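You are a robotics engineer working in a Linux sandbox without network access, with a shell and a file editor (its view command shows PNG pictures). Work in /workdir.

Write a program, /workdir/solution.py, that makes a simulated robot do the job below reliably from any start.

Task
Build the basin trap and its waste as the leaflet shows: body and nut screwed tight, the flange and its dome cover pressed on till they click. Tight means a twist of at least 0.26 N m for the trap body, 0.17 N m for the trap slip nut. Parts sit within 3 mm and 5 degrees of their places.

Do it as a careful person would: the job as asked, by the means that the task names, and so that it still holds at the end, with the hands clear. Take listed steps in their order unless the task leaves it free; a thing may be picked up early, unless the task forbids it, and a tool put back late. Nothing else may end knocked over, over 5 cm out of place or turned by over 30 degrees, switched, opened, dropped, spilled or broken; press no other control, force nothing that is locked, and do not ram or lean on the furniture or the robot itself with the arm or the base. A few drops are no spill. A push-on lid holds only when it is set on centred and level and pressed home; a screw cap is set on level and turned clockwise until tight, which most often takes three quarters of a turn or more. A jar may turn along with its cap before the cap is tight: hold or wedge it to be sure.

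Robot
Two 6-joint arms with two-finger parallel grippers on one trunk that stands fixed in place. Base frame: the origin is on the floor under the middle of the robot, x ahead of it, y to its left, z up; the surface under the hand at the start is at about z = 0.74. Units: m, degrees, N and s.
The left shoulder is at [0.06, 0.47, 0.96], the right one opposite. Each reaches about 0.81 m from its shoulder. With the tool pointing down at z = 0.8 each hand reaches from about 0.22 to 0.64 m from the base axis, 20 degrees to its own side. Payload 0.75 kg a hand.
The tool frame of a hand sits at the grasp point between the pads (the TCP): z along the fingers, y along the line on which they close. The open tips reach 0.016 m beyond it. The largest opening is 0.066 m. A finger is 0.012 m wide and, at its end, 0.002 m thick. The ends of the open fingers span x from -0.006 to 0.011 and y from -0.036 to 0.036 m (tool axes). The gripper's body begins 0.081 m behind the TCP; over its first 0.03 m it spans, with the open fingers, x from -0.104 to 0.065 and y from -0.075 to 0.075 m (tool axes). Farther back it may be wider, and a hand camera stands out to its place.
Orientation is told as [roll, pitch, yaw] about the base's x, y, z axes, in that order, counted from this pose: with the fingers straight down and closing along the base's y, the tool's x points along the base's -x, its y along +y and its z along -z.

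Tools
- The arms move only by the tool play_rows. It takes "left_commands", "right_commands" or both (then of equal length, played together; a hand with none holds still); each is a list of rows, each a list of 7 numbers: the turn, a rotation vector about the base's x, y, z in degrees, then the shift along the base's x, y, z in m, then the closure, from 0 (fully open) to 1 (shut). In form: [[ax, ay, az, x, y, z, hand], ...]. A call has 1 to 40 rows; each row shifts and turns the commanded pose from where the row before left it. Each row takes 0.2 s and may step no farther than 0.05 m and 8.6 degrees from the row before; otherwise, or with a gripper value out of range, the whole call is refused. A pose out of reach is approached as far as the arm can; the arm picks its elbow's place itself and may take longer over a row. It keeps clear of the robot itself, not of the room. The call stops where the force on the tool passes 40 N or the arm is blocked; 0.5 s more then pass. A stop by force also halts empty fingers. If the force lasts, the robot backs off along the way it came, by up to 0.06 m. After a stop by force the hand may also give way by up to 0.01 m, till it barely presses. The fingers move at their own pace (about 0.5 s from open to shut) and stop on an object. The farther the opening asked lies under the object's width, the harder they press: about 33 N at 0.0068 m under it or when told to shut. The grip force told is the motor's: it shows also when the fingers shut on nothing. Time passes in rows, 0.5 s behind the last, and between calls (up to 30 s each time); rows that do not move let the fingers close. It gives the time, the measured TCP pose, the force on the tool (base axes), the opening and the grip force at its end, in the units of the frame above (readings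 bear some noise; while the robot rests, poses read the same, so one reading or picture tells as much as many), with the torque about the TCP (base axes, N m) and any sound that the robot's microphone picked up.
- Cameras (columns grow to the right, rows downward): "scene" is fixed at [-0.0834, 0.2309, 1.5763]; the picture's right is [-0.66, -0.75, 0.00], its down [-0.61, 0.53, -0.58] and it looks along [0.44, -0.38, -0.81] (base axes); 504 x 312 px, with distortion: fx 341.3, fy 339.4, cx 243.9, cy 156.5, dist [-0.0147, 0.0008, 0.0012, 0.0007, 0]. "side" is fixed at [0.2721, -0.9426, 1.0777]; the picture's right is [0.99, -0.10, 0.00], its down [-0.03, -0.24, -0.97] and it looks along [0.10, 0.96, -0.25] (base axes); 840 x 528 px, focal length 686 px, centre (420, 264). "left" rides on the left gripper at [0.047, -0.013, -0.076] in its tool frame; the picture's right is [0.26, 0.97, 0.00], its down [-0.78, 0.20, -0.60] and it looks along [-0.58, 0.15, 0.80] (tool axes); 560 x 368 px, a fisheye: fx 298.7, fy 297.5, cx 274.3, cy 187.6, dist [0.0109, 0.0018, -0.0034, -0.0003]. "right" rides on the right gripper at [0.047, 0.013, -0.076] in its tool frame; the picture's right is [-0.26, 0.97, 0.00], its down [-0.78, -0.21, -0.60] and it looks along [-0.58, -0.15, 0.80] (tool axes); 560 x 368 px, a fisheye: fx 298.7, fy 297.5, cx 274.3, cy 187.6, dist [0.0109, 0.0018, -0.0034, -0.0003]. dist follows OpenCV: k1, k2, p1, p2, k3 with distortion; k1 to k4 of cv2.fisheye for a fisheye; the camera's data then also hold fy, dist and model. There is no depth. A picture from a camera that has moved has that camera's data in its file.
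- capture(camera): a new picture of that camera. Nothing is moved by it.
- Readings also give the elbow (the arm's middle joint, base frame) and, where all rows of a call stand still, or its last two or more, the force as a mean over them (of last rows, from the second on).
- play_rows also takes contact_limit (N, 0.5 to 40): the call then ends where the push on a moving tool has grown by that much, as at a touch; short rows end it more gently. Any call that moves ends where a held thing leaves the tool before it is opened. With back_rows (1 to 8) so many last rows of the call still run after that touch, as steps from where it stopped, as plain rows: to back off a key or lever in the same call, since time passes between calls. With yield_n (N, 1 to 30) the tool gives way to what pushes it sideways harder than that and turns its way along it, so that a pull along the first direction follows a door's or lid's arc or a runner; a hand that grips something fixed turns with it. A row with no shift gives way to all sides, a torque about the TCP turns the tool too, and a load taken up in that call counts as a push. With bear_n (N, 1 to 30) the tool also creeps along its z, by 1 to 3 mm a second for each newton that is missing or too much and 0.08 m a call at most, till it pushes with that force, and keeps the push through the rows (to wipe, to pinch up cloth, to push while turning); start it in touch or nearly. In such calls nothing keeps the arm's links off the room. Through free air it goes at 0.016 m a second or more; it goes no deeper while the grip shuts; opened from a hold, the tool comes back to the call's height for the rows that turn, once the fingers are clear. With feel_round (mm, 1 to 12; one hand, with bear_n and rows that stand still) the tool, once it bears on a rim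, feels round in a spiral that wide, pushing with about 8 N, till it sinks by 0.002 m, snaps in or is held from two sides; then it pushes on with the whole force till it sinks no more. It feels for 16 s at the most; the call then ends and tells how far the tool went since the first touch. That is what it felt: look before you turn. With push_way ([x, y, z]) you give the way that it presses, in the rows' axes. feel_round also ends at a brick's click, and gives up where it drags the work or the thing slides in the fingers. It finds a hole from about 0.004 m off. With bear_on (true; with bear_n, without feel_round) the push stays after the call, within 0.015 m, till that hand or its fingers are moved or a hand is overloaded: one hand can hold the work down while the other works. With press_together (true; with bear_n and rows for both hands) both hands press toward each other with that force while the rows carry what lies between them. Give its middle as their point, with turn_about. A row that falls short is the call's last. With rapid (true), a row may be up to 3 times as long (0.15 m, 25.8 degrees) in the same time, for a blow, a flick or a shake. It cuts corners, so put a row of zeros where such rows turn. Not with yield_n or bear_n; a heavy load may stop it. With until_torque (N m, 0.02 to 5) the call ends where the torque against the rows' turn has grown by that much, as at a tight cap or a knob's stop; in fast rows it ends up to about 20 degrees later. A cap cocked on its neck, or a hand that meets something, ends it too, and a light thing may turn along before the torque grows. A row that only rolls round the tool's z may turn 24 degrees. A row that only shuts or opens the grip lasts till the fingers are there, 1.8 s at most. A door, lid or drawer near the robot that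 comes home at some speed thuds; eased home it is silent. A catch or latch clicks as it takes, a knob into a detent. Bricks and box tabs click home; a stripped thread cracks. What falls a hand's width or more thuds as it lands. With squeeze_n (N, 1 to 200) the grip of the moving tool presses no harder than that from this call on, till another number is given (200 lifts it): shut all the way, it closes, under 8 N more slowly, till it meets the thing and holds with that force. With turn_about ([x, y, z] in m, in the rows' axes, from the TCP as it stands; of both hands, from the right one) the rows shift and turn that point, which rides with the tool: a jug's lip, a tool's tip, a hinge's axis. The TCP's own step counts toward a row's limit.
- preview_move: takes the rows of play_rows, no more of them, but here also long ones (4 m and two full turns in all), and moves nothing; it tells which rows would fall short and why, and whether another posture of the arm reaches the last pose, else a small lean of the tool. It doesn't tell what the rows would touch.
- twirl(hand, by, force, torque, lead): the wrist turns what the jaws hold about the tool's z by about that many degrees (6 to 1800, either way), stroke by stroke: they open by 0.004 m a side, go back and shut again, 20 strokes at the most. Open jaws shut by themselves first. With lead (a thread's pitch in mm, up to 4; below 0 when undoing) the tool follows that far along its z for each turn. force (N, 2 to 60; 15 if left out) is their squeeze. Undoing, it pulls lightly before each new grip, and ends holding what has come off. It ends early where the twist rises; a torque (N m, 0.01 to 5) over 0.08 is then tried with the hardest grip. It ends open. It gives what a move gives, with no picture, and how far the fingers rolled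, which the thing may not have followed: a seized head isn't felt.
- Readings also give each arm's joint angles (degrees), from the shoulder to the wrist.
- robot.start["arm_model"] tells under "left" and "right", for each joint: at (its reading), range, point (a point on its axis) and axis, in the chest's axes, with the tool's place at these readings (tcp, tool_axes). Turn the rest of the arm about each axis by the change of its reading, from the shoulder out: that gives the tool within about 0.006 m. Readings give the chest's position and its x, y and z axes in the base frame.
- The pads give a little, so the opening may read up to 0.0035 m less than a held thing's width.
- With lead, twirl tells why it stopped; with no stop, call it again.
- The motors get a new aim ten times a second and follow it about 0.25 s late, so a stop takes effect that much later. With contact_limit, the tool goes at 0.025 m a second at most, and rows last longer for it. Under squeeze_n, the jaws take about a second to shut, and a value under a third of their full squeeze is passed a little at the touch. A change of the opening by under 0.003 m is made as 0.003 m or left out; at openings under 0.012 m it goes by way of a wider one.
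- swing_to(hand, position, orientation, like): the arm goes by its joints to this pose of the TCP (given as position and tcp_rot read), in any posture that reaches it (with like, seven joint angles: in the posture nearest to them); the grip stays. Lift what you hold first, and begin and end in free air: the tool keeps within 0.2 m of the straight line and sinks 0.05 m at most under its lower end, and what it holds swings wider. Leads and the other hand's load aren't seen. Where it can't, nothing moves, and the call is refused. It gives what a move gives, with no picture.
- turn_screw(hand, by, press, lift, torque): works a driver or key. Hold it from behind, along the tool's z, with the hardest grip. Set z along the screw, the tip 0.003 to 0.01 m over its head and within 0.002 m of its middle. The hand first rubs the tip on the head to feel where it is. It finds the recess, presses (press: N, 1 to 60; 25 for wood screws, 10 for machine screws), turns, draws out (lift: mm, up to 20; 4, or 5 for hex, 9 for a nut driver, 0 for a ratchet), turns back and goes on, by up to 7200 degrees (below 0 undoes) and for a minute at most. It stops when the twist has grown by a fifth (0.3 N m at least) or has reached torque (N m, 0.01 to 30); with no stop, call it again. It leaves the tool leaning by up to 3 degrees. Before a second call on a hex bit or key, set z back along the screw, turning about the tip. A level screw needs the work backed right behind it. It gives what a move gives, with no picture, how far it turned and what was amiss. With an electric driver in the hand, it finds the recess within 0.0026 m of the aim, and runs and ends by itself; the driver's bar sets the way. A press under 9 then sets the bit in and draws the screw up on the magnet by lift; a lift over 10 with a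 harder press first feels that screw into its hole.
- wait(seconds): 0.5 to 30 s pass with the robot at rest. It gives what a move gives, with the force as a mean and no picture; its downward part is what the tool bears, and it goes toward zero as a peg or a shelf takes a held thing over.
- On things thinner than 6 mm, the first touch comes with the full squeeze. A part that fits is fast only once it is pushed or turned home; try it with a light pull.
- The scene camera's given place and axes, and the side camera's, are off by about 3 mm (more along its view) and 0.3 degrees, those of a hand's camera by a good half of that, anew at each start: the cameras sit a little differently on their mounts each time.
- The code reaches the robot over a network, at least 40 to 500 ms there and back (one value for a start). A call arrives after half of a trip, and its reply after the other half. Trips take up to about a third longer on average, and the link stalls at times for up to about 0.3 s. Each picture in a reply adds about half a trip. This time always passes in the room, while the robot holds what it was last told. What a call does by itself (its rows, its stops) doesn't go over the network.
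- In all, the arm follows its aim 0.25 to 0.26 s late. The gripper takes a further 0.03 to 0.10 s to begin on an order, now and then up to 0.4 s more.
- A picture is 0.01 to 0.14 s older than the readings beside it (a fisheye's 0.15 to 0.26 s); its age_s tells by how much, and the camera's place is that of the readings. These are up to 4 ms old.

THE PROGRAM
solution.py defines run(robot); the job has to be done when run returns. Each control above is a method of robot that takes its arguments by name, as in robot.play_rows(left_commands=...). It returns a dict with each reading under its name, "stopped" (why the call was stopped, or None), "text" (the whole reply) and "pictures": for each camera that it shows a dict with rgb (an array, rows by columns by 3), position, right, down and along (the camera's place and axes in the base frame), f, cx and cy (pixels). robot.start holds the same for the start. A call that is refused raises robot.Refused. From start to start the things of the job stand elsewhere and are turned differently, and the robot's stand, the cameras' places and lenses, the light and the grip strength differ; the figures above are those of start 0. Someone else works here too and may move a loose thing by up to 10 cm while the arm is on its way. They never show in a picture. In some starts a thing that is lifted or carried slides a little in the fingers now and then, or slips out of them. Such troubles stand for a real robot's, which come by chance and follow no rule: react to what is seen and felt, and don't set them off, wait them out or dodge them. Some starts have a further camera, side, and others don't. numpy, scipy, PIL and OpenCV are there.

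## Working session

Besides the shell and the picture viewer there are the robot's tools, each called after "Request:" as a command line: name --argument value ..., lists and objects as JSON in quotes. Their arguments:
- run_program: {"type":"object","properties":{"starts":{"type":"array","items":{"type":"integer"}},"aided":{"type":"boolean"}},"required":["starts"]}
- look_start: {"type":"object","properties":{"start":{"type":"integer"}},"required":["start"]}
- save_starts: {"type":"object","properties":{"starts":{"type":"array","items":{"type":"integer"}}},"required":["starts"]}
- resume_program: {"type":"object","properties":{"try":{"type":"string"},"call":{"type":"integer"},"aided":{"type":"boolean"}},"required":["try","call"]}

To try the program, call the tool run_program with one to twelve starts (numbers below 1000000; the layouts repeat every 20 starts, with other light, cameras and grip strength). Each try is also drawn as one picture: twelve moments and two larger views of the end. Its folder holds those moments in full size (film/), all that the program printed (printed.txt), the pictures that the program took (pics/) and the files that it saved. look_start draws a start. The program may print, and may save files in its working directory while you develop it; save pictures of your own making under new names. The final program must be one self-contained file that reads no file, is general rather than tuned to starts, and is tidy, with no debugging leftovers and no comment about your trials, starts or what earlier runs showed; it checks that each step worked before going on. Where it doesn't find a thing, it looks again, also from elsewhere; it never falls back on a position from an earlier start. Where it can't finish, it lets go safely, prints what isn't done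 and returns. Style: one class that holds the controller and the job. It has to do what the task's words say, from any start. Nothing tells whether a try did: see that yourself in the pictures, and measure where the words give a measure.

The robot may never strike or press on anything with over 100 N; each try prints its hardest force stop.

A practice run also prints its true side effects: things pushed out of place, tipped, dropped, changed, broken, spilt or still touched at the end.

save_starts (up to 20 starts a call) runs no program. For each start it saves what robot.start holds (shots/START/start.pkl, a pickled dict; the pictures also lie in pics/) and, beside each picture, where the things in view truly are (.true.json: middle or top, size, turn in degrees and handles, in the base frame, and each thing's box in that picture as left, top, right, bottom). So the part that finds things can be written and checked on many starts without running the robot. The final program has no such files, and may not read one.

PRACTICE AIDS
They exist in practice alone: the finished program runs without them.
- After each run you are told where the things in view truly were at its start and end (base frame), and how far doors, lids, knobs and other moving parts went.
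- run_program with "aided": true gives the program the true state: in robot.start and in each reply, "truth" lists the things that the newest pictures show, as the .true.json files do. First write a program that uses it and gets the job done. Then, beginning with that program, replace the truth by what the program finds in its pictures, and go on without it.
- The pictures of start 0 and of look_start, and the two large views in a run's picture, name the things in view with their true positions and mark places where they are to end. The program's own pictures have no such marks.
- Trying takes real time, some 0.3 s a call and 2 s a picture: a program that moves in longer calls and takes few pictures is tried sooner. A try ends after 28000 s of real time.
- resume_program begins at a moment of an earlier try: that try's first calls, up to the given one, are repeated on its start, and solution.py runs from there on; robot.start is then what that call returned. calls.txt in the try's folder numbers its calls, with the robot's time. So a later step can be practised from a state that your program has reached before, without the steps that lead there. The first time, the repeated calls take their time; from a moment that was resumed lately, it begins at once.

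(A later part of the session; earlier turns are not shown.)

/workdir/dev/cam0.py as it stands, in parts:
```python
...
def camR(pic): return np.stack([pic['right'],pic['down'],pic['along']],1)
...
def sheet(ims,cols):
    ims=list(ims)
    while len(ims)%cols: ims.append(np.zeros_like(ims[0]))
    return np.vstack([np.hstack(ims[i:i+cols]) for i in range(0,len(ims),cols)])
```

View /workdir/v/a.png

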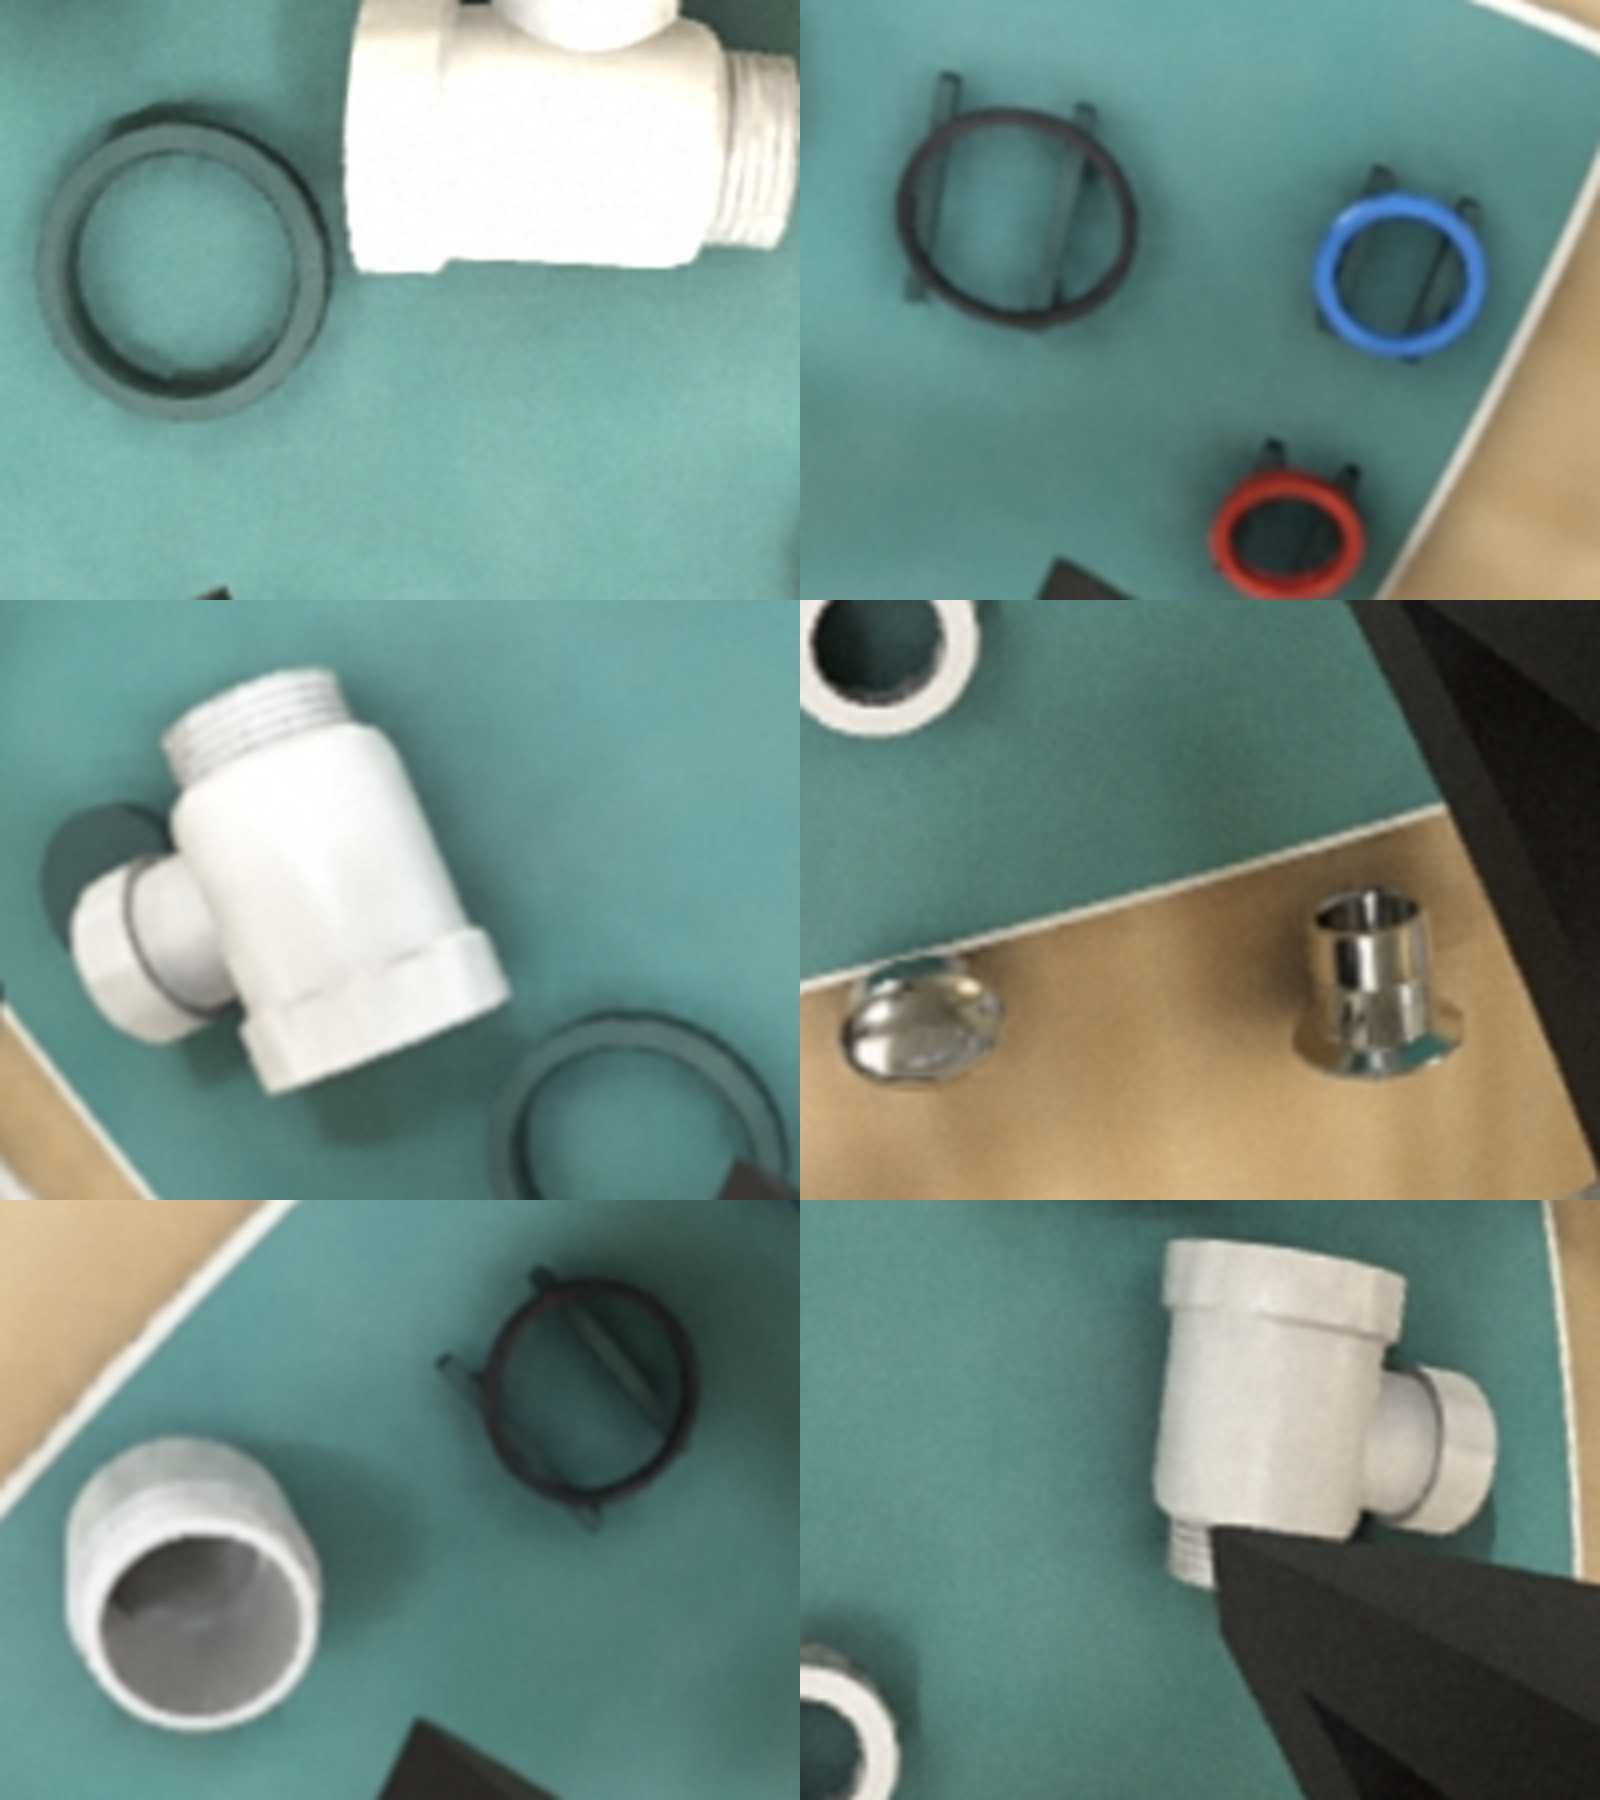

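```bash
cd /workdir; cat > dev/loc0.py <<'E'
import sys; sys.path.insert(0,'/workdir/dev')
from cam0 import *
from scipy.optimize import least_squares
np.set_printoptions(precision=2,suppress=True,linewidth=200)
def rays(pic,uv):
    x=(uv[...,0]-pic['cx'])/pic['f']; y=(uv[...,1]-pic['cy'])/pic.get('fy',pic['f'])
    if pic.get('model')=='fisheye':
        d=np.hypot(x,y)+1e-12; th=d.copy(); k=pic['dist']
        for _ in range(4): t2=th*th; th=d/(1+t2*(k[0]+t2*(k[1]+t2*(k[2]+t2*k[3]))))
        s=np.sin(th)/d; return np.stack([x*s,y*s,np.cos(th)],-1)
    v=np.stack([x,y,np.ones_like(x)],-1); return v/np.linalg.norm(v,axis=-1,keepdims=True)
def samp(im,uv): return cv2.remap(im,uv[...,0].astype(np.float32),uv[...,1].astype(np.float32),cv2.INTER_LINEAR,borderMode=cv2.BORDER_REPLICATE)
def board_edge(pic):
    """subpixel points where teal meets the white rim"""
    im=cv2.GaussianBlur(pic['rgb'].astype(np.float32),(0,0),0.7)
    R,G,B=im[...,0],im[...,1],im[...,2]
    teal=((G-R)>0.15*G+2)&(G>35)&(B<1.25*G)&(B>0.7*G)
    n,lab,st,_=cv2.connectedComponentsWithStats(teal.astype(np.uint8))
    m=np.isin(lab,[i for i in range(1,n) if st[i,4]>400]).astype(np.uint8)
    cs,_=cv2.findContours(m,cv2.RETR_EXTERNAL,cv2.CHAIN_APPROX_NONE)
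    P=np.vstack([c[:,0] for c in cs]).astype(float)
    g=cv2.GaussianBlur(m.astype(np.float32),(0,0),2.5)
    gx,gy=cv2.Sobel(g,5,1,0),cv2.Sobel(g,5,0,1)
    N=-np.stack([gx[P[:,1].astype(int),P[:,0].astype(int)],gy[P[:,1].astype(int),P[:,0].astype(int)]],1); N/=np.linalg.norm(N,axis=1,keepdims=True)+1e-9
    h,w=R.shape; ok=(P[:,0]>4)&(P[:,0]<w-5)&(P[:,1]>4)&(P[:,1]<h-5); P,N=P[ok],N[ok]
    s=np.arange(-4,4.01,0.5); pr=samp(R,P[:,None]+s[None,:,None]*N[:,None])
    d=pr[:,2:]-pr[:,:-2]; k=np.clip(d.argmax(1),1,d.shape[1]-2); i=np.arange(len(k))
    a,b,c=d[i,k-1],d[i,k],d[i,k+1]; off=s[k+1]+0.5*np.clip(0.5*(a-c)/(a-2*b+c-1e-9),-1,1)
    ok=b>12
    return (P+off[:,None]*N)[ok][::2]
def blob(pic,kind):
    im=pic['rgb'].astype(np.float32); R,G,B=im[...,0],im[...,1],im[...,2]
    m={'red':(R>1.9*G)&(R>1.9*B)&(R>60),'blue':(B>1.3*G)&(B>1.8*R)&(B>80)}[kind]
    n,lab,st,ce=cv2.connectedComponentsWithStats(m.astype(np.uint8))
    if n<2: return None
    i=1+st[1:,4].argmax()
    if st[i,4]<40: return None
    y,x=np.nonzero(lab==i); return np.stack([x,y],1).astype(float)
def onplane(pic,uv,R,t,z):
    d=rays(pic,uv)@R.T; return t+d*((z-t[2])/np.minimum(d[:,2],-1e-3))[:,None]
def pose(pic,x): return Rot.from_rotvec(x[:3]).as_matrix()@camR(pic),pic['position']+x[3:6]
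def rect_d(X,bc,yaw,hx,hy,rc=0.009):
    c,s=np.cos(yaw),np.sin(yaw); d=X[:,:2]-bc; u=np.stack([d[:,0]*c+d[:,1]*s,-d[:,0]*s+d[:,1]*c],1)
    q=np.abs(u)-[hx-rc,hy-rc]; return np.linalg.norm(np.maximum(q,0),axis=1)+np.minimum(q.max(1),0)-rc
def resid(pic,x,E,rings,bc,yaw,hx,hy):
    R,t=pose(pic,x); X=onplane(pic,E,R,t,0.748)
    d=rect_d(X,bc,yaw,hx,hy)
    g=np.hypot(rect_d(onplane(pic,E+[1,0],R,t,0.748),bc,yaw,hx,hy)-d,rect_d(onplane(pic,E+[0,1],R,t,0.748),bc,yaw,hx,hy)-d)
    out=[d/np.maximum(g,3e-4)]
    for uv,c in rings:
        X=onplane(pic,uv,R,t,c[2]); out.append((np.linalg.norm(X[:,:2]-c[:2],axis=1)-0.0185)/np.linalg.norm(X-t,axis=1)*299*0.3)
    return np.concatenate(out)
def localize(pic,bc,yaw,hx,hy,red,blue):
    E=board_edge(pic); rings=[(b[::3],np.array(c)) for b,c in((blob(pic,'red'),red),(blob(pic,'blue'),blue)) if b is not None]
    x=np.zeros(6)
    for sc,pw in((15,20),(5,5),(1.5,1),(0.5,0.3)):
        r=least_squares(lambda x:np.r_[resid(pic,x,E,rings,bc,yaw,hx,hy),x[:3]/0.06*pw*0.3,x[3:]/0.01*pw*0.3],x,loss='cauchy',f_scale=sc,x_scale=[1,1,1,.3,.3,.3]); x=r.x
    cov=np.linalg.inv(r.jac.T@r.jac)*0.4**2*4
    return x,np.sqrt(np.diag(cov)),E,rings,r.fun
if __name__=='__main__':
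    L=pickle.load(open('runs/005_start1/log.pkl','rb'))
    caps=[(a,r) for k,a,r in L if k=='cap' and a in('left','right')]
    out=[]
    for i,(h,r) in enumerate(caps):
        p=r['pic']
        x,sd,E,rings,f=localize(p,np.array([0.444,0.01]),0,0.1565,0.2615,[0.434,0.235,0.759],[0.354,0.235,0.7565])
        out.append((x,sd,E,rings))
        st=r['state']; tcp=np.array(st[h+'_position']); Rr=Rot.from_rotvec(x[:3]).as_matrix()
        dt=Rr@(tcp-p['position'])+p['position']+x[3:]-tcp
        if i%2==0: print(i,h[0],np.array(st[h+'_joint angles'])[[0,1,3,4,5,6]].round(),'rot',np.degrees(x[:3]),'cam',x[3:]*1e3,'tcp',dt*1e3,'sd',np.degrees(sd[:3]).max().round(2),(sd[3:].max()*1e3).round(1),len(E),np.median(abs(f)).round(2))
    pickle.dump(out,open('v/loc1.pkl','wb'))
E
python3 dev/loc0.py
```

```text
0 r [63. 24. 78.  0. 79.  0.] rot [ 1.96 -3.23  0.74] cam [-11.57  11.47   0.23] tcp [-7.89 14.43  3.4 ] sd 0.08 0.9 463 0.23
2 r [ 52.  16.  90.   0.  62. 140.] rot [ 65.93 -21.64  -0.81] cam [ -80.27 -252.37 -187.62] tcp [ -49.96 -160.99 -161.92] sd 0.41 2.2 383 0.5
4 r [  43.   42.   48.    0.   91. -140.] rot [-16.78  15.83  24.25] cam [174.73 210.77  -8.03] tcp [161.03 166.74  11.23] sd 0.33 3.5 440 4.11
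6 r [ 38.  11. 106.   0.  50.  90.] rot [ 7.16  5.23 -1.46] cam [ 48.29 -14.61  28.54] tcp [40.43 -5.52 22.55] sd 1.24 7.8 369 0.36
8 r [  43.   34.   58.   -0.   89. -140.] rot [-18.87  21.11  28.56] cam [218.67 253.92 -27.32] tcp [202.16 203.23  -0.76] sd 0.33 3.5 350 4.12
10 r [53. 21. 84.  0. 51. -0.] rot [ 1.7  -3.08  1.18] cam [-8.82  9.37  3.6 ] tcp [-7.42 11.87  8.12] sd 0.25 2.8 415 0.29
12 r [ 39.  30.  78.  -0.  60. -90.] rot [ 0.2  -3.33  1.17] cam [-6.51 11.27  4.46] tcp [-3.57 11.38  4.26] sd 0.24 1.5 299 0.36
14 r [57. 40. 52.  0. 74. -1.] rot [ 1.66 -3.25  0.42] cam [-10.99  11.44   2.08] tcp [-8.   13.49  6.1 ] sd 0.2 1.8 383 0.39
16 r [63. 21. 90.  0. 72. 89.] rot [ 27.64 -34.33  17.98] cam [  -3.37 -185.89 -178.12] tcp [  36.64 -137.73 -147.7 ] sd 9.02 80.1 286 0.16
18 r [59. 36. 57.  0. 87.  0.] rot [ 1.71 -3.47  0.38] cam [-12.02  11.32   0.2 ] tcp [-7.87 13.73  3.48] sd 0.12 1.5 314 0.17
20 r [  36.   30.   64.    0.   87. -140.] rot [-0.37 -3.43  0.46] cam [-4.58  8.9   5.61] tcp [-0.19  8.05  2.79] sd 0.41 2.5 304 0.22
22 r [58. 40. 56.  0. 61. 45.] rot [ 2.29 -2.75  1.06] cam [-10.57   5.64   7.04] tcp [-8.36  9.08 11.18] sd 0.59 5.9 206 0.24
24 r [ 61.  32.  66.   0.  68. 140.] rot [ 1.89 -3.37  0.58] cam [-10.93  10.55   6.81] tcp [-5.74 13.39  6.37] sd 0.38 4.1 371 0.19
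26 l [66. 15. 90.  0. 51. 90.] rot [-0.37 -1.4  -2.54] cam [-8.69  1.41  1.57] tcp [-6.83 -1.33  2.81] sd 0.14 1.6 407 0.17
28 l [55. 40. 57.  0. 60. 90.] rot [-0.15 -1.69 -2.58] cam [-9.58  1.27  1.06] tcp [-6.88 -1.17  2.49] sd 0.35 2.0 347 0.23
30 l [ 52.   1. 112.   0.  44.  45.] rot [ 0.09 -1.23 -2.36] cam [-5.6   2.29  2.46] tcp [-4.99 -0.29  3.83] sd 0.13 0.9 405 0.38
32 l [ 42.  38.  55.  -0.  88. 140.] rot [-0.68 -0.35 -2.73] cam [-4.78 -4.76  3.71] tcp [-2.11 -4.76  3.04] sd 0.23 1.6 286 0.28
34 l [ 35.   8. 108.  -0.  50. -90.] rot [-0.11 -1.12 -2.59] cam [2.3  1.25 3.81] tcp [1.18 1.29 3.84] sd 0.14 0.8 402 0.41
36 l [ 41.  31.  63.  -0.  86. 140.] rot [-0.52 -0.33 -2.75] cam [-4.45 -5.78  3.79] tcp [-1.8  -5.52  3.26] sd 0.26 1.9 249 0.25
38 l [52. 18. 88. -0. 50. -0.] rot [-0.18 -1.39 -2.56] cam [-1.38  5.88  1.66] tcp [-2.43  3.32  3.12] sd 0.22 2.7 295 0.15
40 l [38. 33. 71.  0. 86. 45.] rot [-0.59  0.26 -2.4 ] cam [-3.62  0.08  4.55] tcp [-2.86 -2.13  4.12] sd 0.3 1.5 252 0.36
42 l [ 64.  30.  69.   0.  82. 140.] rot [-6.8  -0.52 -2.97] cam [-10.9   23.68  36.68] tcp [-7.81 14.43 31.22] sd 0.38 3.7 387 0.81
44 l [45. 24. 79.  0. 80. 90.] rot [-0.68 -0.23 -2.63] cam [-6.57 -1.1   3.91] tcp [-4.23 -3.01  3.47] sd 0.22 1.5 226 0.26
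46 l [ 51.  35.  60.  -0.  99. -45.] rot [-1.18  0.03 -2.71] cam [1.66 3.21 1.76] tcp [-0.01  1.72  2.47] sd 0.18 1.4 473 0.23
48 l [58. 33. 64. -0. 85.  0.] rot [-0.67 -0.53 -2.59] cam [-2.89  1.9   1.71] tcp [-3.62 -0.52  2.4 ] sd 0.11 1.2 349 0.19
50 l [ 34.  27.  68.  -0.  85. 140.] rot [-0.48 -0.7  -2.88] cam [-5.41 -5.32  4.05] tcp [-2.32 -4.71  3.39] sd 0.32 2.3 219 0.18
```

```bash
cd /workdir; cat > dev/kin0.py <<'E'
import numpy as np
from scipy.spatial.transform import Rotation as Rot
DOWN=np.diag([-1.,1.,-1.])
def Rz(a): c,s=np.cos(a),np.sin(a); return np.array([[c,-s,0],[s,c,0],[0,0,1]])
def Ry(a): c,s=np.cos(a),np.sin(a); return np.array([[c,0,s],[0,1,0],[-s,0,c]])
def Rx(a): c,s=np.cos(a),np.sin(a); return np.array([[1,0,0],[0,c,-s],[0,s,c]])
SH={'left':np.array([0.06,0.47,0.96]),'right':np.array([0.06,-0.47,0.96])}
SG={'left':-1,'right':1}
TOOL=np.array([[0,0,1.],[0,1,0],[-1,0,0]])
def fk(h,q):
    """q in rad: waist, shoulder, elbow, forearm roll, wrist pitch, wrist roll"""
    g=SG[h]
    R=Rz(g*q[0])@Ry(q[1]); e=SH[h]+R@[0.06,0,0.3]
    R=R@Ry(q[2]-np.pi/2); w=e+R@[0.3,0,0]
    R=R@Rx(g*q[3])@Ry(q[4])@Rx(g*q[5])
    return w+R@[0.1997,0,0],R@TOOL,e,w
def rpy2R(r): return Rot.from_euler('xyz',r,degrees=True).as_matrix()@DOWN
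def logR(R): return Rot.from_matrix(R).as_rotvec()
def ikn(h,p,R,q):
    q=np.array(q,float)
    for _ in range(4):
        p0,R0=fk(h,q)[:2]; e=np.r_[p-p0,logR(R@R0.T)]
        J=np.stack([np.r_[fk(h,q+d)[0]-p0,logR(fk(h,q+d)[1]@R0.T)]/1e-5 for d in np.eye(6)*1e-5],1)
        q+=np.linalg.solve(J,e)
    return q
E
python3 - <<'E'
import sys; sys.path.insert(0,'dev')
from kin0 import *; from cam0 import *
np.set_printoptions(precision=2,suppress=True,linewidth=200)
for s in range(0,20,4):
    d=pickle.load(open(f'shots/{s}/start.pkl','rb'))
    for h in SH:
        m=d['arm_model'][h]; q=np.radians(np.array(m['at'])[[0,1,3,4,5,6]]); p,R,e,w=fk(h,q)
        p1=np.array(d[h+'_position']);R1=rpy2R(d[h+'_tcp_rot']); pic=d['pictures'][h]
        print(s,h,(p1-p)*1e3,np.degrees(logR(R1@R.T)),'cam',R.T@(pic['position']-p1)*1e3,np.degrees(logR(R.T@camR(pic))),pic['cx'],pic['cy'],pic['fy'],pic['dist']*100)
L=pickle.load(open('runs/003_start0/log.pkl','rb')) if 0 else None
for h,q,p,r in (('right',[43.7,-12.6,149.9,39.8,-18.9,-31.3],[0.3494,-0.2503,0.9404],[-0.8,-58.3,30.6]),):
    a=fk(h,np.radians(q)); print((a[0]-p)*1e3,np.degrees(logR(a[1]@rpy2R(r).T)))
L=pickle.load(open('runs/005_start1/log.pkl','rb'))
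caps=[(a,r) for k,a,r in L if k=='cap' and a in('left','right')]
for h,r in caps[::5]:
    st=r['state'];q=np.radians(np.array(st[h+'_joint angles'])[[0,1,3,4,5,6]]); p,R,e,w=fk(h,q)
    p1=np.array(st[h+'_position']);R1=rpy2R(st[h+'_tcp_rot']);pic=r['pic']
    print(h,np.degrees(q),(p1-p)*1e3,np.degrees(logR(R1@R.T)),'cam',R1.T@(pic['position']-p1)*1e3,np.degrees(logR(R1.T@camR(pic))))
E
```

```text
0 left [-0.24  0.18  0.18] [-0.02 -0.09  0.06] cam [ 47.31 -12.08 -75.56] [-31.23 -23.95  72.34] 274.3 187.6 297.5 [ 1.09  0.18 -0.34 -0.03]
0 right [-0.31 -0.32 -0.08] [-0.02 -0.07 -0.07] cam [ 46.49  14.01 -74.97] [-25.76 -33.36 100.78] 274.3 187.6 297.5 [ 1.09  0.18 -0.34 -0.03]
4 left [-0.21  0.24  0.05] [-0.04 -0.09  0.03] cam [ 46.71 -13.09 -75.33] [-31.16 -23.95  72.29] 274.3 187.6 297.5 [ 1.09  0.18 -0.34 -0.03]
4 right [-0.11 -0.31  0.1 ] [ 0.01 -0.02 -0.07] cam [ 46.51  10.94 -74.68] [-25.69 -33.36 100.74] 274.3 187.6 297.5 [ 1.09  0.18 -0.34 -0.03]
8 left [-0.25  0.29 -0.1 ] [ 0.   -0.    0.04] cam [ 47.55 -13.21 -75.45] [-31.2  -24.08  72.45] 274.3 187.6 297.5 [ 1.09  0.18 -0.34 -0.03]
8 right [-0.31 -0.5   0.03] [-0.01 -0.03 -0.03] cam [ 49.3   11.71 -74.4 ] [-25.71 -33.49 100.91] 274.3 187.6 297.5 [ 1.09  0.18 -0.34 -0.03]
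12 left [-0.07  0.15  0.1 ] [ 0.05 -0.03 -0.01] cam [ 47.55 -12.22 -75.39] [-31.28 -24.    72.39] 274.3 187.6 297.5 [ 1.09  0.18 -0.34 -0.03]
12 right [-0.3 -0.6 -0. ] [ 0.03 -0.1  -0.08] cam [ 48.    14.28 -74.91] [-25.79 -33.39 100.86] 274.3 187.6 297.5 [ 1.09  0.18 -0.34 -0.03]
16 left [-0.2   0.27  0.02] [-0.01 -0.02  0.02] cam [ 47.72 -12.18 -75.52] [-31.16 -24.01  72.28] 274.3 187.6 297.5 [ 1.09  0.18 -0.34 -0.03]
16 right [-0.16 -0.48  0.1 ] [ 0.02 -0.01 -0.09] cam [ 47.48  14.37 -74.9 ] [-25.67 -33.43 100.73] 274.3 187.6 297.5 [ 1.09  0.18 -0.34 -0.03]
[ 0.35 -0.08 -0.16] [-0.11  0.02 -0.02]
right [63.2 24.5 77.5  0.1 79.4  0.2] [-0.11 -0.1   0.51] [ 0.09 -0.04 -0.08] cam [ 48.85  10.83 -74.49] [-25.62 -33.28 100.78]
right [ 59.3  11.1 100.9   0.   70.3  -0.3] [-0.17 -0.77 -0.22] [-0.01 -0.01 -0.1 ] cam [ 48.72  11.16 -74.6 ] [-25.63 -33.28 100.8 ]
right [53.3 21.1 84.   0.1 51.4 -0.1] [-0.56 -0.31  0.1 ] [ 0.02  0.03 -0.03] cam [ 48.95  10.47 -75.02] [-25.66 -33.3  100.81]
right [ 52.4  39.   51.8   0.  101.8  44.8] [-0.09 -0.17  0.69] [-0.04 -0.11  0.01] cam [ 46.67  10.11 -74.1 ] [-25.63 -33.29 100.83]
right [  35.6   30.2   63.5    0.    87.1 -139.9] [-0.22 -0.68 -0.46] [-0.08  0.09 -0.1 ] cam [ 47.87  14.82 -74.74] [-25.75 -33.44 100.84]
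right [ 62.6  27.7  71.6   0.1  82.8 139.9] [ 0.01 -0.38  0.02] [-0.05 -0.04 -0.1 ] cam [ 44.72  12.64 -74.41] [-25.63 -33.47 100.76]
left [ 52.4   1.  111.9   0.   44.3  44.7] [-0.03  0.24  0.13] [-0.04 -0.11  0.06] cam [ 46.4  -12.93 -75.27] [-31.04 -23.96  72.47]
left [ 49.3   2.3 108.2  -0.1  57.2  -0.4] [-0.65  0.18 -0.07] [ 0.01 -0.01  0.07] cam [ 46.22 -12.22 -75.32] [-31.06 -24.1   72.42]
left [37.9 32.9 71.4  0.  86.5 45.2] [-0.5  -0.17  0.07] [ 0.   -0.09 -0.01] cam [ 46.45 -13.12 -75.81] [-31.07 -23.93  72.46]
left [56.1 35.6 59.8  0.1 71.   0.2] [-0.51  0.1  -0.37] [ 0.03 -0.04 -0.03] cam [ 45.77 -12.39 -75.15] [-31.16 -24.17  72.36]
left [ 33.8  27.4  67.9  -0.1  85.3 139.6] [-0.38  0.46  0.07] [0.05 0.11 0.11] cam [ 47.72 -12.8  -75.39] [-31.14 -23.91  72.48]
```

```bash
cd /workdir; cat > dev/fit0.py <<'E'
import sys; sys.path.insert(0,'/workdir/dev')
from kin0 import *; from loc0 import *
CAM={'left':(np.array([0.047,-0.013,-0.0755]),Rot.from_rotvec(np.radians([-31.14,-24.0,72.4])).as_matrix()),'right':(np.array([0.047,0.013,-0.0748]),Rot.from_rotvec(np.radians([-25.68,-33.36,100.8])).as_matrix())}
def grav(h,q):
    p,R,e,w=fk(h,q); d=Rz(SG[h]*q[0])[:,0]
    c=w+0.1*R[:,2]-0.01*R[:,0]; 
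    t2=(0.8*(e-SH[h])*0.7+0.9*((e+w)/2-SH[h])+1.0*(c-SH[h]))@d; t3=(0.9*(w-e)/2+1.0*(c-e))@d; t5=(c-w)@d
    return np.array([t2,t3,t5])*9.81
def model(h,q,P):
    q=q+P[:6]; q[[1,2,4]]+=P[6:9]*grav(h,q)
    p,R=fk(h,q)[:2]
    cR=R@Rot.from_rotvec(P[9:12]).as_matrix()@CAM[h][1]; cp=p+R@(CAM[h][0]+P[12:15])
    B=Rot.from_rotvec([P[15],P[16],0]).as_matrix()
    return B@cR,B@(cp-SH[h])+SH[h]+P[17:20]
def jq(h,r):
    st=r['state']; q=np.radians(np.array(st[h+'_joint angles'])[[0,1,3,4,5,6]])
    return ikn(h,np.array(st[h+'_position']),camR(r['pic'])@CAM[h][1].T,q)
if __name__=='__main__':
  for run,bc,yaw,red,blue in (('005_start1',[0.444,0.01],0,[0.434,0.235,0.759],[0.354,0.235,0.7565]),('005_start0',[0.392,-0.072],np.radians(-1.2),[0.386,0.153,0.759],[0.306,0.155,0.7565])):
    L=pickle.load(open(f'runs/{run}/log.pkl','rb')); bc=np.array(bc)
    for h in('right','left'):
        caps=[r for k,a,r in L if k=='cap' and a==h]
        D=[]
        for r in caps:
            p=r['pic'];E=board_edge(p); rings=[(b[::6],np.array(c)) for b,c in((blob(p,'red'),red),(blob(p,'blue'),blue)) if b is not None]
            D.append((p,jq(h,r),E[::3],rings))
        def x_of(d,P):
            R,t=model(h,d[1],P); return np.r_[logR(R@camR(d[0]).T),t-d[0]['position']]
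        sig=np.r_[[0.05]*6,[0.005]*3,[0.01]*3,[0.003]*3,[0.003]*2,[0.003]*3,0.001,0.001,0.01]
        def F(P): return np.concatenate([resid(d[0],x_of(d,P),d[2],d[3],bc,yaw+P[22],0.1565+P[20],0.2615+P[21]) for d in D]+[P/sig*2])
        P=np.zeros(23)
        for sc in(15,4,1):
            r=least_squares(F,P,loss='cauchy',f_scale=sc,x_scale=sig,max_nfev=12); P=r.x
        print(run,h,'med',np.median(abs(r.fun)),'\n dq',np.degrees(P[:6]),'sag deg/Nm',np.degrees(P[6:9]),'camrot',np.degrees(P[9:12]),'campos',P[12:15]*1e3,'base',np.degrees(P[15:17]),P[17:20]*1e3,'board',P[20:22]*1e3,np.degrees(P[22]))
        res=[]
        for d in D:
            x0=x_of(d,P)
            rr=least_squares(lambda x:np.r_[resid(d[0],x0+x,d[2],d[3],bc,yaw+P[22],0.1565+P[20],0.2615+P[21]),x[:3]/0.02*0.3,x[3:]/0.004*0.3],np.zeros(6),loss='cauchy',f_scale=0.7,x_scale=[1,1,1,.3,.3,.3])
            res.append(np.r_[np.degrees(rr.x[:3]),rr.x[3:]*1e3,np.median(abs(rr.fun))])
        print(' residual pose sd',np.std(res,0),'med',np.median(res,0)[-1])
E
time python3 dev/fit0.py
```

```text
005_start1 right med 0.32734574388229304 
 dq [ 0.98 -0.31 -0.48 -2.59 -2.49  0.66] sag deg/Nm [ 0.02 -0.02  0.02] camrot [-0.12 -0.1   0.  ] campos [ 0.36  1.   -0.08] base [0.03 0.53] [-9.29  1.61 -0.89] board [-1.18 -1.34] 0.12802539564435175
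 residual pose sd [0.1  0.13 0.07 0.57 1.21 0.77 0.16] med 0.25789685194882095
005_start1 left med 0.3298636636779054 
 dq [-0.14  0.    0.07  0.14 -0.81 -2.87] sag deg/Nm [ 0.   -0.03 -0.01] camrot [-0.06  0.03 -0.  ] campos [ 2.61  1.9  -0.68] base [-0.16 -0.08] [-3.82 -0.13 -0.32] board [-0.9  -0.98] 0.06245684729843675
 residual pose sd [0.11 0.14 0.07 0.82 0.86 0.63 0.08] med 0.26904040138304075
005_start0 right med 0.39099017159305244 
 dq [ 0.34  0.3  -0.56 -0.53  1.96 -0.04] sag deg/Nm [ 0.01 -0.04 -0.01] camrot [-0.02 -0.1   0.  ] campos [ 0.37 -0.08 -1.27] base [-0.03 -0.13] [ 4.56 -0.26 -1.15] board [-0.89 -1.  ] 0.2148574142558388
 residual pose sd [ 0.98  1.52  0.86 20.24  3.12  6.87  1.46] med 0.3295032711885025
005_start0 left med 0.37243033814853627 
 dq [ 0.34 -0.69 -0.16 -1.97 -2.93 -2.84] sag deg/Nm [ 0.02  0.02 -0.01] camrot [-0.41 -0.23  0.04] campos [-0.26 -0.64  1.37] base [-0.05  0.41] [-12.73  -3.26  -1.21] board [-0.88 -0.79] 0.2761528988487693
 residual pose sd [ 0.23  1.72  0.16  1.52  1.78 17.33  0.08] med 0.3145813565479405
real	0m35.856s
user	0m45.900s
sys	0m0.286s
```

```bash
cd /workdir; cat > dev/fit1.py <<'E'
import sys; sys.path.insert(0,'/workdir/dev')
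from fit0 import *
import os
def fkx(h,q,L):
    g=SG[h]
    R=Rz(g*q[0])@Ry(q[1]); e=SH[h]+R@[0.06,0,0.3+L[0]]
    R=R@Ry(q[2]-np.pi/2); w=e+R@[0.3+L[1],0,0]
    R=R@Rx(g*q[3])@Ry(q[4])@Rx(g*q[5])
    return w+R@[0.1997,0,0],R@TOOL
names=dict(dq=(6,0.05),sag=(3,0.005),crot=(3,0.005),cpos=(3,0.003),tilt=(2,0.005),base=(3,0.01),gain=(6,0.02),link=(2,0.005),board=(4,0.001),bias=(1,0.5),ring=(4,0.001))
def split(P):
    o={};i=0
    for k,(n,s) in names.items(): o[k]=P[i:i+n]; i+=n
    return o
def mdl(h,q0,P):
    q=q0+P['dq']+P['gain']*(q0-np.radians([50,25,75,0,70,0])); q[[1,2,4]]+=P['sag']*grav(h,q0)
    p,R=fkx(h,q,P['link'])
    cR=R@Rot.from_rotvec(P['crot']).as_matrix()@CAM[h][1]; cp=p+R@(CAM[h][0]+P['cpos'])
    B=Rot.from_rotvec([*P['tilt'],0]).as_matrix()
    return B@cR,B@(cp-SH[h])+SH[h]+P['base']
def res1(d,R,t,bc,yaw,P):
    pic,q,E,rings=d
    x=np.r_[logR(R@camR(pic).T),t-pic['position']]
    rings=[(uv,c+[*P['ring'][2*int(c[2]<0.758):][:2],0]) for uv,c in rings]
    r=resid(pic,x,E,rings,bc,yaw+P['board'][2]*10,0.1555+P['board'][0],0.2605+P['board'][1]); r[:len(E)]+=P['bias']
    return r
for run,bc,yaw,red,blue in (('005_start1',[0.444,0.01],0,[0.434,0.235,0.759],[0.354,0.235,0.7565]),('005_start0',[0.392,-0.072],np.radians(-1.0),[0.386,0.153,0.759],[0.306,0.155,0.7565])):
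    L=pickle.load(open(f'runs/{run}/log.pkl','rb')); bc=np.array(bc)
    for h in('right','left'):
        caps=[r for k,a,r in L if k=='cap' and a==h]
        D=[]
        for r in caps:
            p=r['pic'];E=board_edge(p); rings=[(b[::6],np.array(c)) for b,c in((blob(p,'red'),red),(blob(p,'blue'),blue)) if b is not None]
            D.append((p,jq(h,r),E[::3],rings))
        P=np.zeros(sum(n for n,s in names.values()))
        def fit(P,off,scs):
            sig=np.concatenate([[s]*n for k,(n,s) in names.items()]); act=np.concatenate([[k not in off]*n for k,(n,s) in names.items()])
            def full(z): Q=np.zeros(len(P)); Q[act]=z; return Q
            def F(z):
                Q=split(full(z)); return np.concatenate([res1(d,*mdl(h,d[1],Q),bc,yaw,Q) for d in D]+[z/sig[act]*0.7])
            z=P[act]
            for sc in scs: r=least_squares(F,z,loss='cauchy',f_scale=sc,x_scale=sig[act],max_nfev=8); z=r.x
            return full(z),r
        P,r=fit(P,['gain','link','tilt','sag','ring','board'],(15,4,1))
        Q=split(P); D2=[]
        for d in D:
            e=res1(d,*mdl(h,d[1],Q),bc,yaw,Q); ok=abs(e[:len(d[2])])<3
            k=len(d[2]); rg=[]
            for uv,c in d[3]:
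                if np.median(abs(e[k:k+len(uv)]))<1.5: rg.append((uv,c))
                k+=len(uv)
            D2.append((d[0],d[1],d[2][ok],rg))
        D=D2
        for off in (['gain','link','tilt','sag'],['gain','link'],['link','tilt'],[]):
            P2,r=fit(P,off,(1,)); Q=split(P2)
            print(run,h,off,'cost',round(r.cost,1),'med',np.median(abs(r.fun)).round(3))
        print({k:(np.degrees(v) if k in('dq','sag','crot','tilt') else v*1e3) for k,v in Q.items()})
        out=[]
        for d in D:
            def f(x):
                Q2=dict(Q); Q2['dq']=Q['dq']+x; return np.r_[res1(d,*mdl(h,d[1],Q2),bc,yaw,Q),x/0.004*0.5]
            rr=least_squares(f,np.zeros(6),loss='cauchy',f_scale=1); out.append(np.r_[np.degrees(rr.x),rr.cost,np.median(abs(rr.fun))])
        print('  per-picture dq sd',np.std(out,0)[:6],'cost',np.sum(out,0)[6],'med',np.median(out,0)[7])
E
time python3 dev/fit1.py
```

```text
005_start1 right ['gain', 'link', 'tilt', 'sag'] cost 247.7 med 0.239
005_start1 right ['gain', 'link'] cost 215.8 med 0.192
005_start1 right ['link', 'tilt'] cost 243.5 med 0.235
005_start1 right [] cost 213.9 med 0.192
{'dq': array([ 0.94, -0.62, -0.58, -2.58, -2.39,  0.65]), 'sag': array([ 0.04, -0.04,  0.04]), 'crot': array([-0.13, -0.1 ,  0.  ]), 'cpos': array([ 0.56,  0.98, -0.61]), 'tilt': array([-0.09,  0.59]), 'base': array([-10.68,   0.55,  -0.73]), 'gain': array([ 0.58,  1.81,  4.02, 14.45,  2.53, -0.04]), 'link': array([0.01, 0.79]), 'board': array([ 0.55,  0.88,  0.15, -0.  ]), 'bias': array([11.45]), 'ring': array([ 0.13,  1.31, -0.55,  0.95])}
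  per-picture dq sd [0.03 0.03 0.02 0.03 0.03 0.04] cost 198.00865959295086 med 0.14472431941616656
005_start1 left ['gain', 'link', 'tilt', 'sag'] cost 458.1 med 0.268
005_start1 left ['gain', 'link'] cost 456.1 med 0.264
005_start1 left ['link', 'tilt'] cost 452.7 med 0.267
005_start1 left [] cost 447.6 med 0.269
{'dq': array([-0.07,  0.34, -0.55,  0.17, -0.56, -2.87]), 'sag': array([ 0.01, -0.01, -0.17]), 'crot': array([-0.04,  0.08,  0.  ]), 'cpos': array([3.11, 1.81, 1.52]), 'tilt': array([-0.18, -0.1 ]), 'base': array([-9.48,  8.11,  2.69]), 'gain': array([ -0.86,  -0.28,   0.7 , -10.82,  -2.85,  -0.06]), 'link': array([4.83, 4.72]), 'board': array([ 2.84,  4.36, -0.05, -0.  ]), 'bias': array([399.33]), 'ring': array([ 0.53,  3.49, -1.06,  3.37])}
  per-picture dq sd [0.05 0.03 0.03 0.05 0.04 0.07] cost 421.83538087482054 med 0.23930244524278133
005_start0 right ['gain', 'link', 'tilt', 'sag'] cost 207.1 med 0.22
005_start0 right ['gain', 'link'] cost 202.7 med 0.212
005_start0 right ['link', 'tilt'] cost 204.5 med 0.216
005_start0 right [] cost 201.3 med 0.209
{'dq': array([ 0.32,  0.16, -0.87, -0.5 ,  2.14, -0.05]), 'sag': array([ 0.01, -0.01, -0.11]), 'crot': array([-0.03, -0.07,  0.  ]), 'cpos': array([ 0.48, -0.06, -1.03]), 'tilt': array([-0.16, -0.04]), 'base': array([ 3.51, -1.52, -1.23]), 'gain': array([ 0.86,  3.39,  2.72, -0.11, -0.39, -0.07]), 'link': array([0.88, 0.78]), 'board': array([ 1.22,  1.68, -0.01,  0.  ]), 'bias': array([302.22]), 'ring': array([ 0.16,  1.52, -0.24,  0.41])}
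  per-picture dq sd [0.04 0.03 0.03 0.04 0.04 0.04] cost 183.7491289933586 med 0.15474842589082216
005_start0 left ['gain', 'link', 'tilt', 'sag'] cost 535.7 med 0.336
005_start0 left ['gain', 'link'] cost 511.9 med 0.312
005_start0 left ['link', 'tilt'] cost 530.4 med 0.332
005_start0 left [] cost 503.1 med 0.311
{'dq': array([ 0.45, -0.93, -0.05, -1.95, -3.06, -2.87]), 'sag': array([ 0.06, -0.02,  0.06]), 'crot': array([-0.39, -0.2 ,  0.02]), 'cpos': array([ 0.27, -0.79,  2.89]), 'tilt': array([-0.02,  0.46]), 'base': array([-16.87,   6.33,   2.89]), 'gain': array([-0.2 , -3.44,  1.08, 18.16,  1.73,  0.08]), 'link': array([4.21, 5.08]), 'board': array([ 2.81,  4.82, -0.08, -0.  ]), 'bias': array([259.77]), 'ring': array([ 0.5 ,  4.26, -0.78,  3.53])}
  per-picture dq sd [0.06 0.04 0.04 0.08 0.04 0.1 ] cost 467.52136993852116 med 0.2710965714238594
real	1m1.894s
user	1m17.528s
sys	0m0.375s
```

```bash
cd /workdir; cat > dev/plot.py <<'E'
import numpy as np, cv2
def plot(series,w=800,h=260,title='',xy=False):
    im=np.full((h,w,3),255,np.uint8); cols=[(200,0,0),(0,0,220),(0,150,0),(0,140,200),(160,0,160),(0,0,0)]
    S=[(np.asarray(s[0],float),np.asarray(s[1],float)) if xy else (np.arange(len(s)),np.asarray(s,float)) for s in series]
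    x0,x1=min(s[0].min() for s in S),max(s[0].max() for s in S); y0,y1=min(s[1].min() for s in S),max(s[1].max() for s in S)
    X=lambda x:50+(x-x0)/(x1-x0+1e-12)*(w-60); Y=lambda y:h-20-(y-y0)/(y1-y0+1e-12)*(h-40)
    for v in np.linspace(y0,y1,5): cv2.line(im,(50,int(Y(v))),(w,int(Y(v))),(220,220,220)); cv2.putText(im,f'{v:.3g}',(0,int(Y(v))+4),0,0.4,(0,0,0))
    for v in np.linspace(x0,x1,6): cv2.putText(im,f'{v:.3g}',(int(X(v))-15,h-4),0,0.4,(0,0,0))
    for (x,y),c in zip(S,cols*9):
        P=np.stack([X(x),Y(y)],1).astype(np.int32); cv2.polylines(im,[P],False,c,1,cv2.LINE_AA)
        for p in P: cv2.circle(im,tuple(map(int,p)),1,c,-1)
    cv2.putText(im,title,(55,14),0,0.5,(0,0,0)); return im
E
python3 - <<'E'
import sys; sys.path.insert(0,'dev')
from kin0 import *; from cam0 import *; from plot import *
np.set_printoptions(precision=2,suppress=True,linewidth=200)
L=pickle.load(open('runs/004_start0/log.pkl','rb'))
h='right'
def jac(q):
    p0,R0=fk(h,q)[:2]; return np.stack([np.r_[fk(h,q+d)[0]-p0,logR(fk(h,q+d)[1]@R0.T)]/1e-5 for d in np.eye(6)*1e-5],1)
pc=np.array([0.33,-0.1,0.92])+[-0.0025,-0.003,-0.005]; Rc=rpy2R([0.45,0.5,49.9])
Q=[];C=[];T=[]
for i,(k,a,r) in enumerate(L[1:]):
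    if k=='rows' and i>0:
        for row in a[1]: pc=pc+row[3:6]; Rc=Rot.from_rotvec(np.radians(row[:3])).as_matrix()@Rc
    q0=np.radians(np.array(r['right_joint angles'])[[0,1,3,4,5,6]])
    q=ikn(h,np.array(r['right_position']),rpy2R(r['right_tcp_rot']),q0)
    Q.append(q);C.append(ikn(h,pc,Rc,q0));T.append(jac(q).T@np.r_[r['right_ft_force'],r['right_torque']])
Q,C,T=np.degrees(Q),np.degrees(C),np.array(T)
ims=[]
for j in range(6):
    u=C[:,j]-Q[:,j]; A=np.polyfit(u,T[:,j],1)
    print(j,'K Nm/deg',A[0].round(2),'off',(-A[1]/A[0]).round(2),'res',np.std(T[:,j]-np.polyval(A,u)).round(3),'u range',np.percentile(u,[3,97]),'tau',np.percentile(T[:,j],[3,97]))
    ims.append(plot([C[:,j],Q[:,j]],title=f'J{j} cmd(blue) q(red)'));ims.append(plot([u,T[:,j]/A[0]],title='u, tau/K'))
cv2.imwrite('v/a.png',sheet(ims,2))
E
```

```text
0 K Nm/deg -0.51 off -0.03 res 0.224 u range [-0.26  0.33] tau [-0.49  0.39]
1 K Nm/deg 0.13 off -0.97 res 0.58 u range [-1.33  0.92] tau [-0.87  1.13]
2 K Nm/deg -2.77 off 0.06 res 0.657 u range [-0.62  0.7 ] tau [-1.97  2.08]
3 K Nm/deg 0.08 off 0.05 res 0.096 u range [-0.34  0.32] tau [-0.2   0.17]
4 K Nm/deg 1.36 off -0.08 res 0.611 u range [-0.53  0.34] tau [-1.19  1.21]
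5 K Nm/deg -0.01 off 0.25 res 0.023 u range [-0.29  0.48] tau [-0.04  0.04]
```

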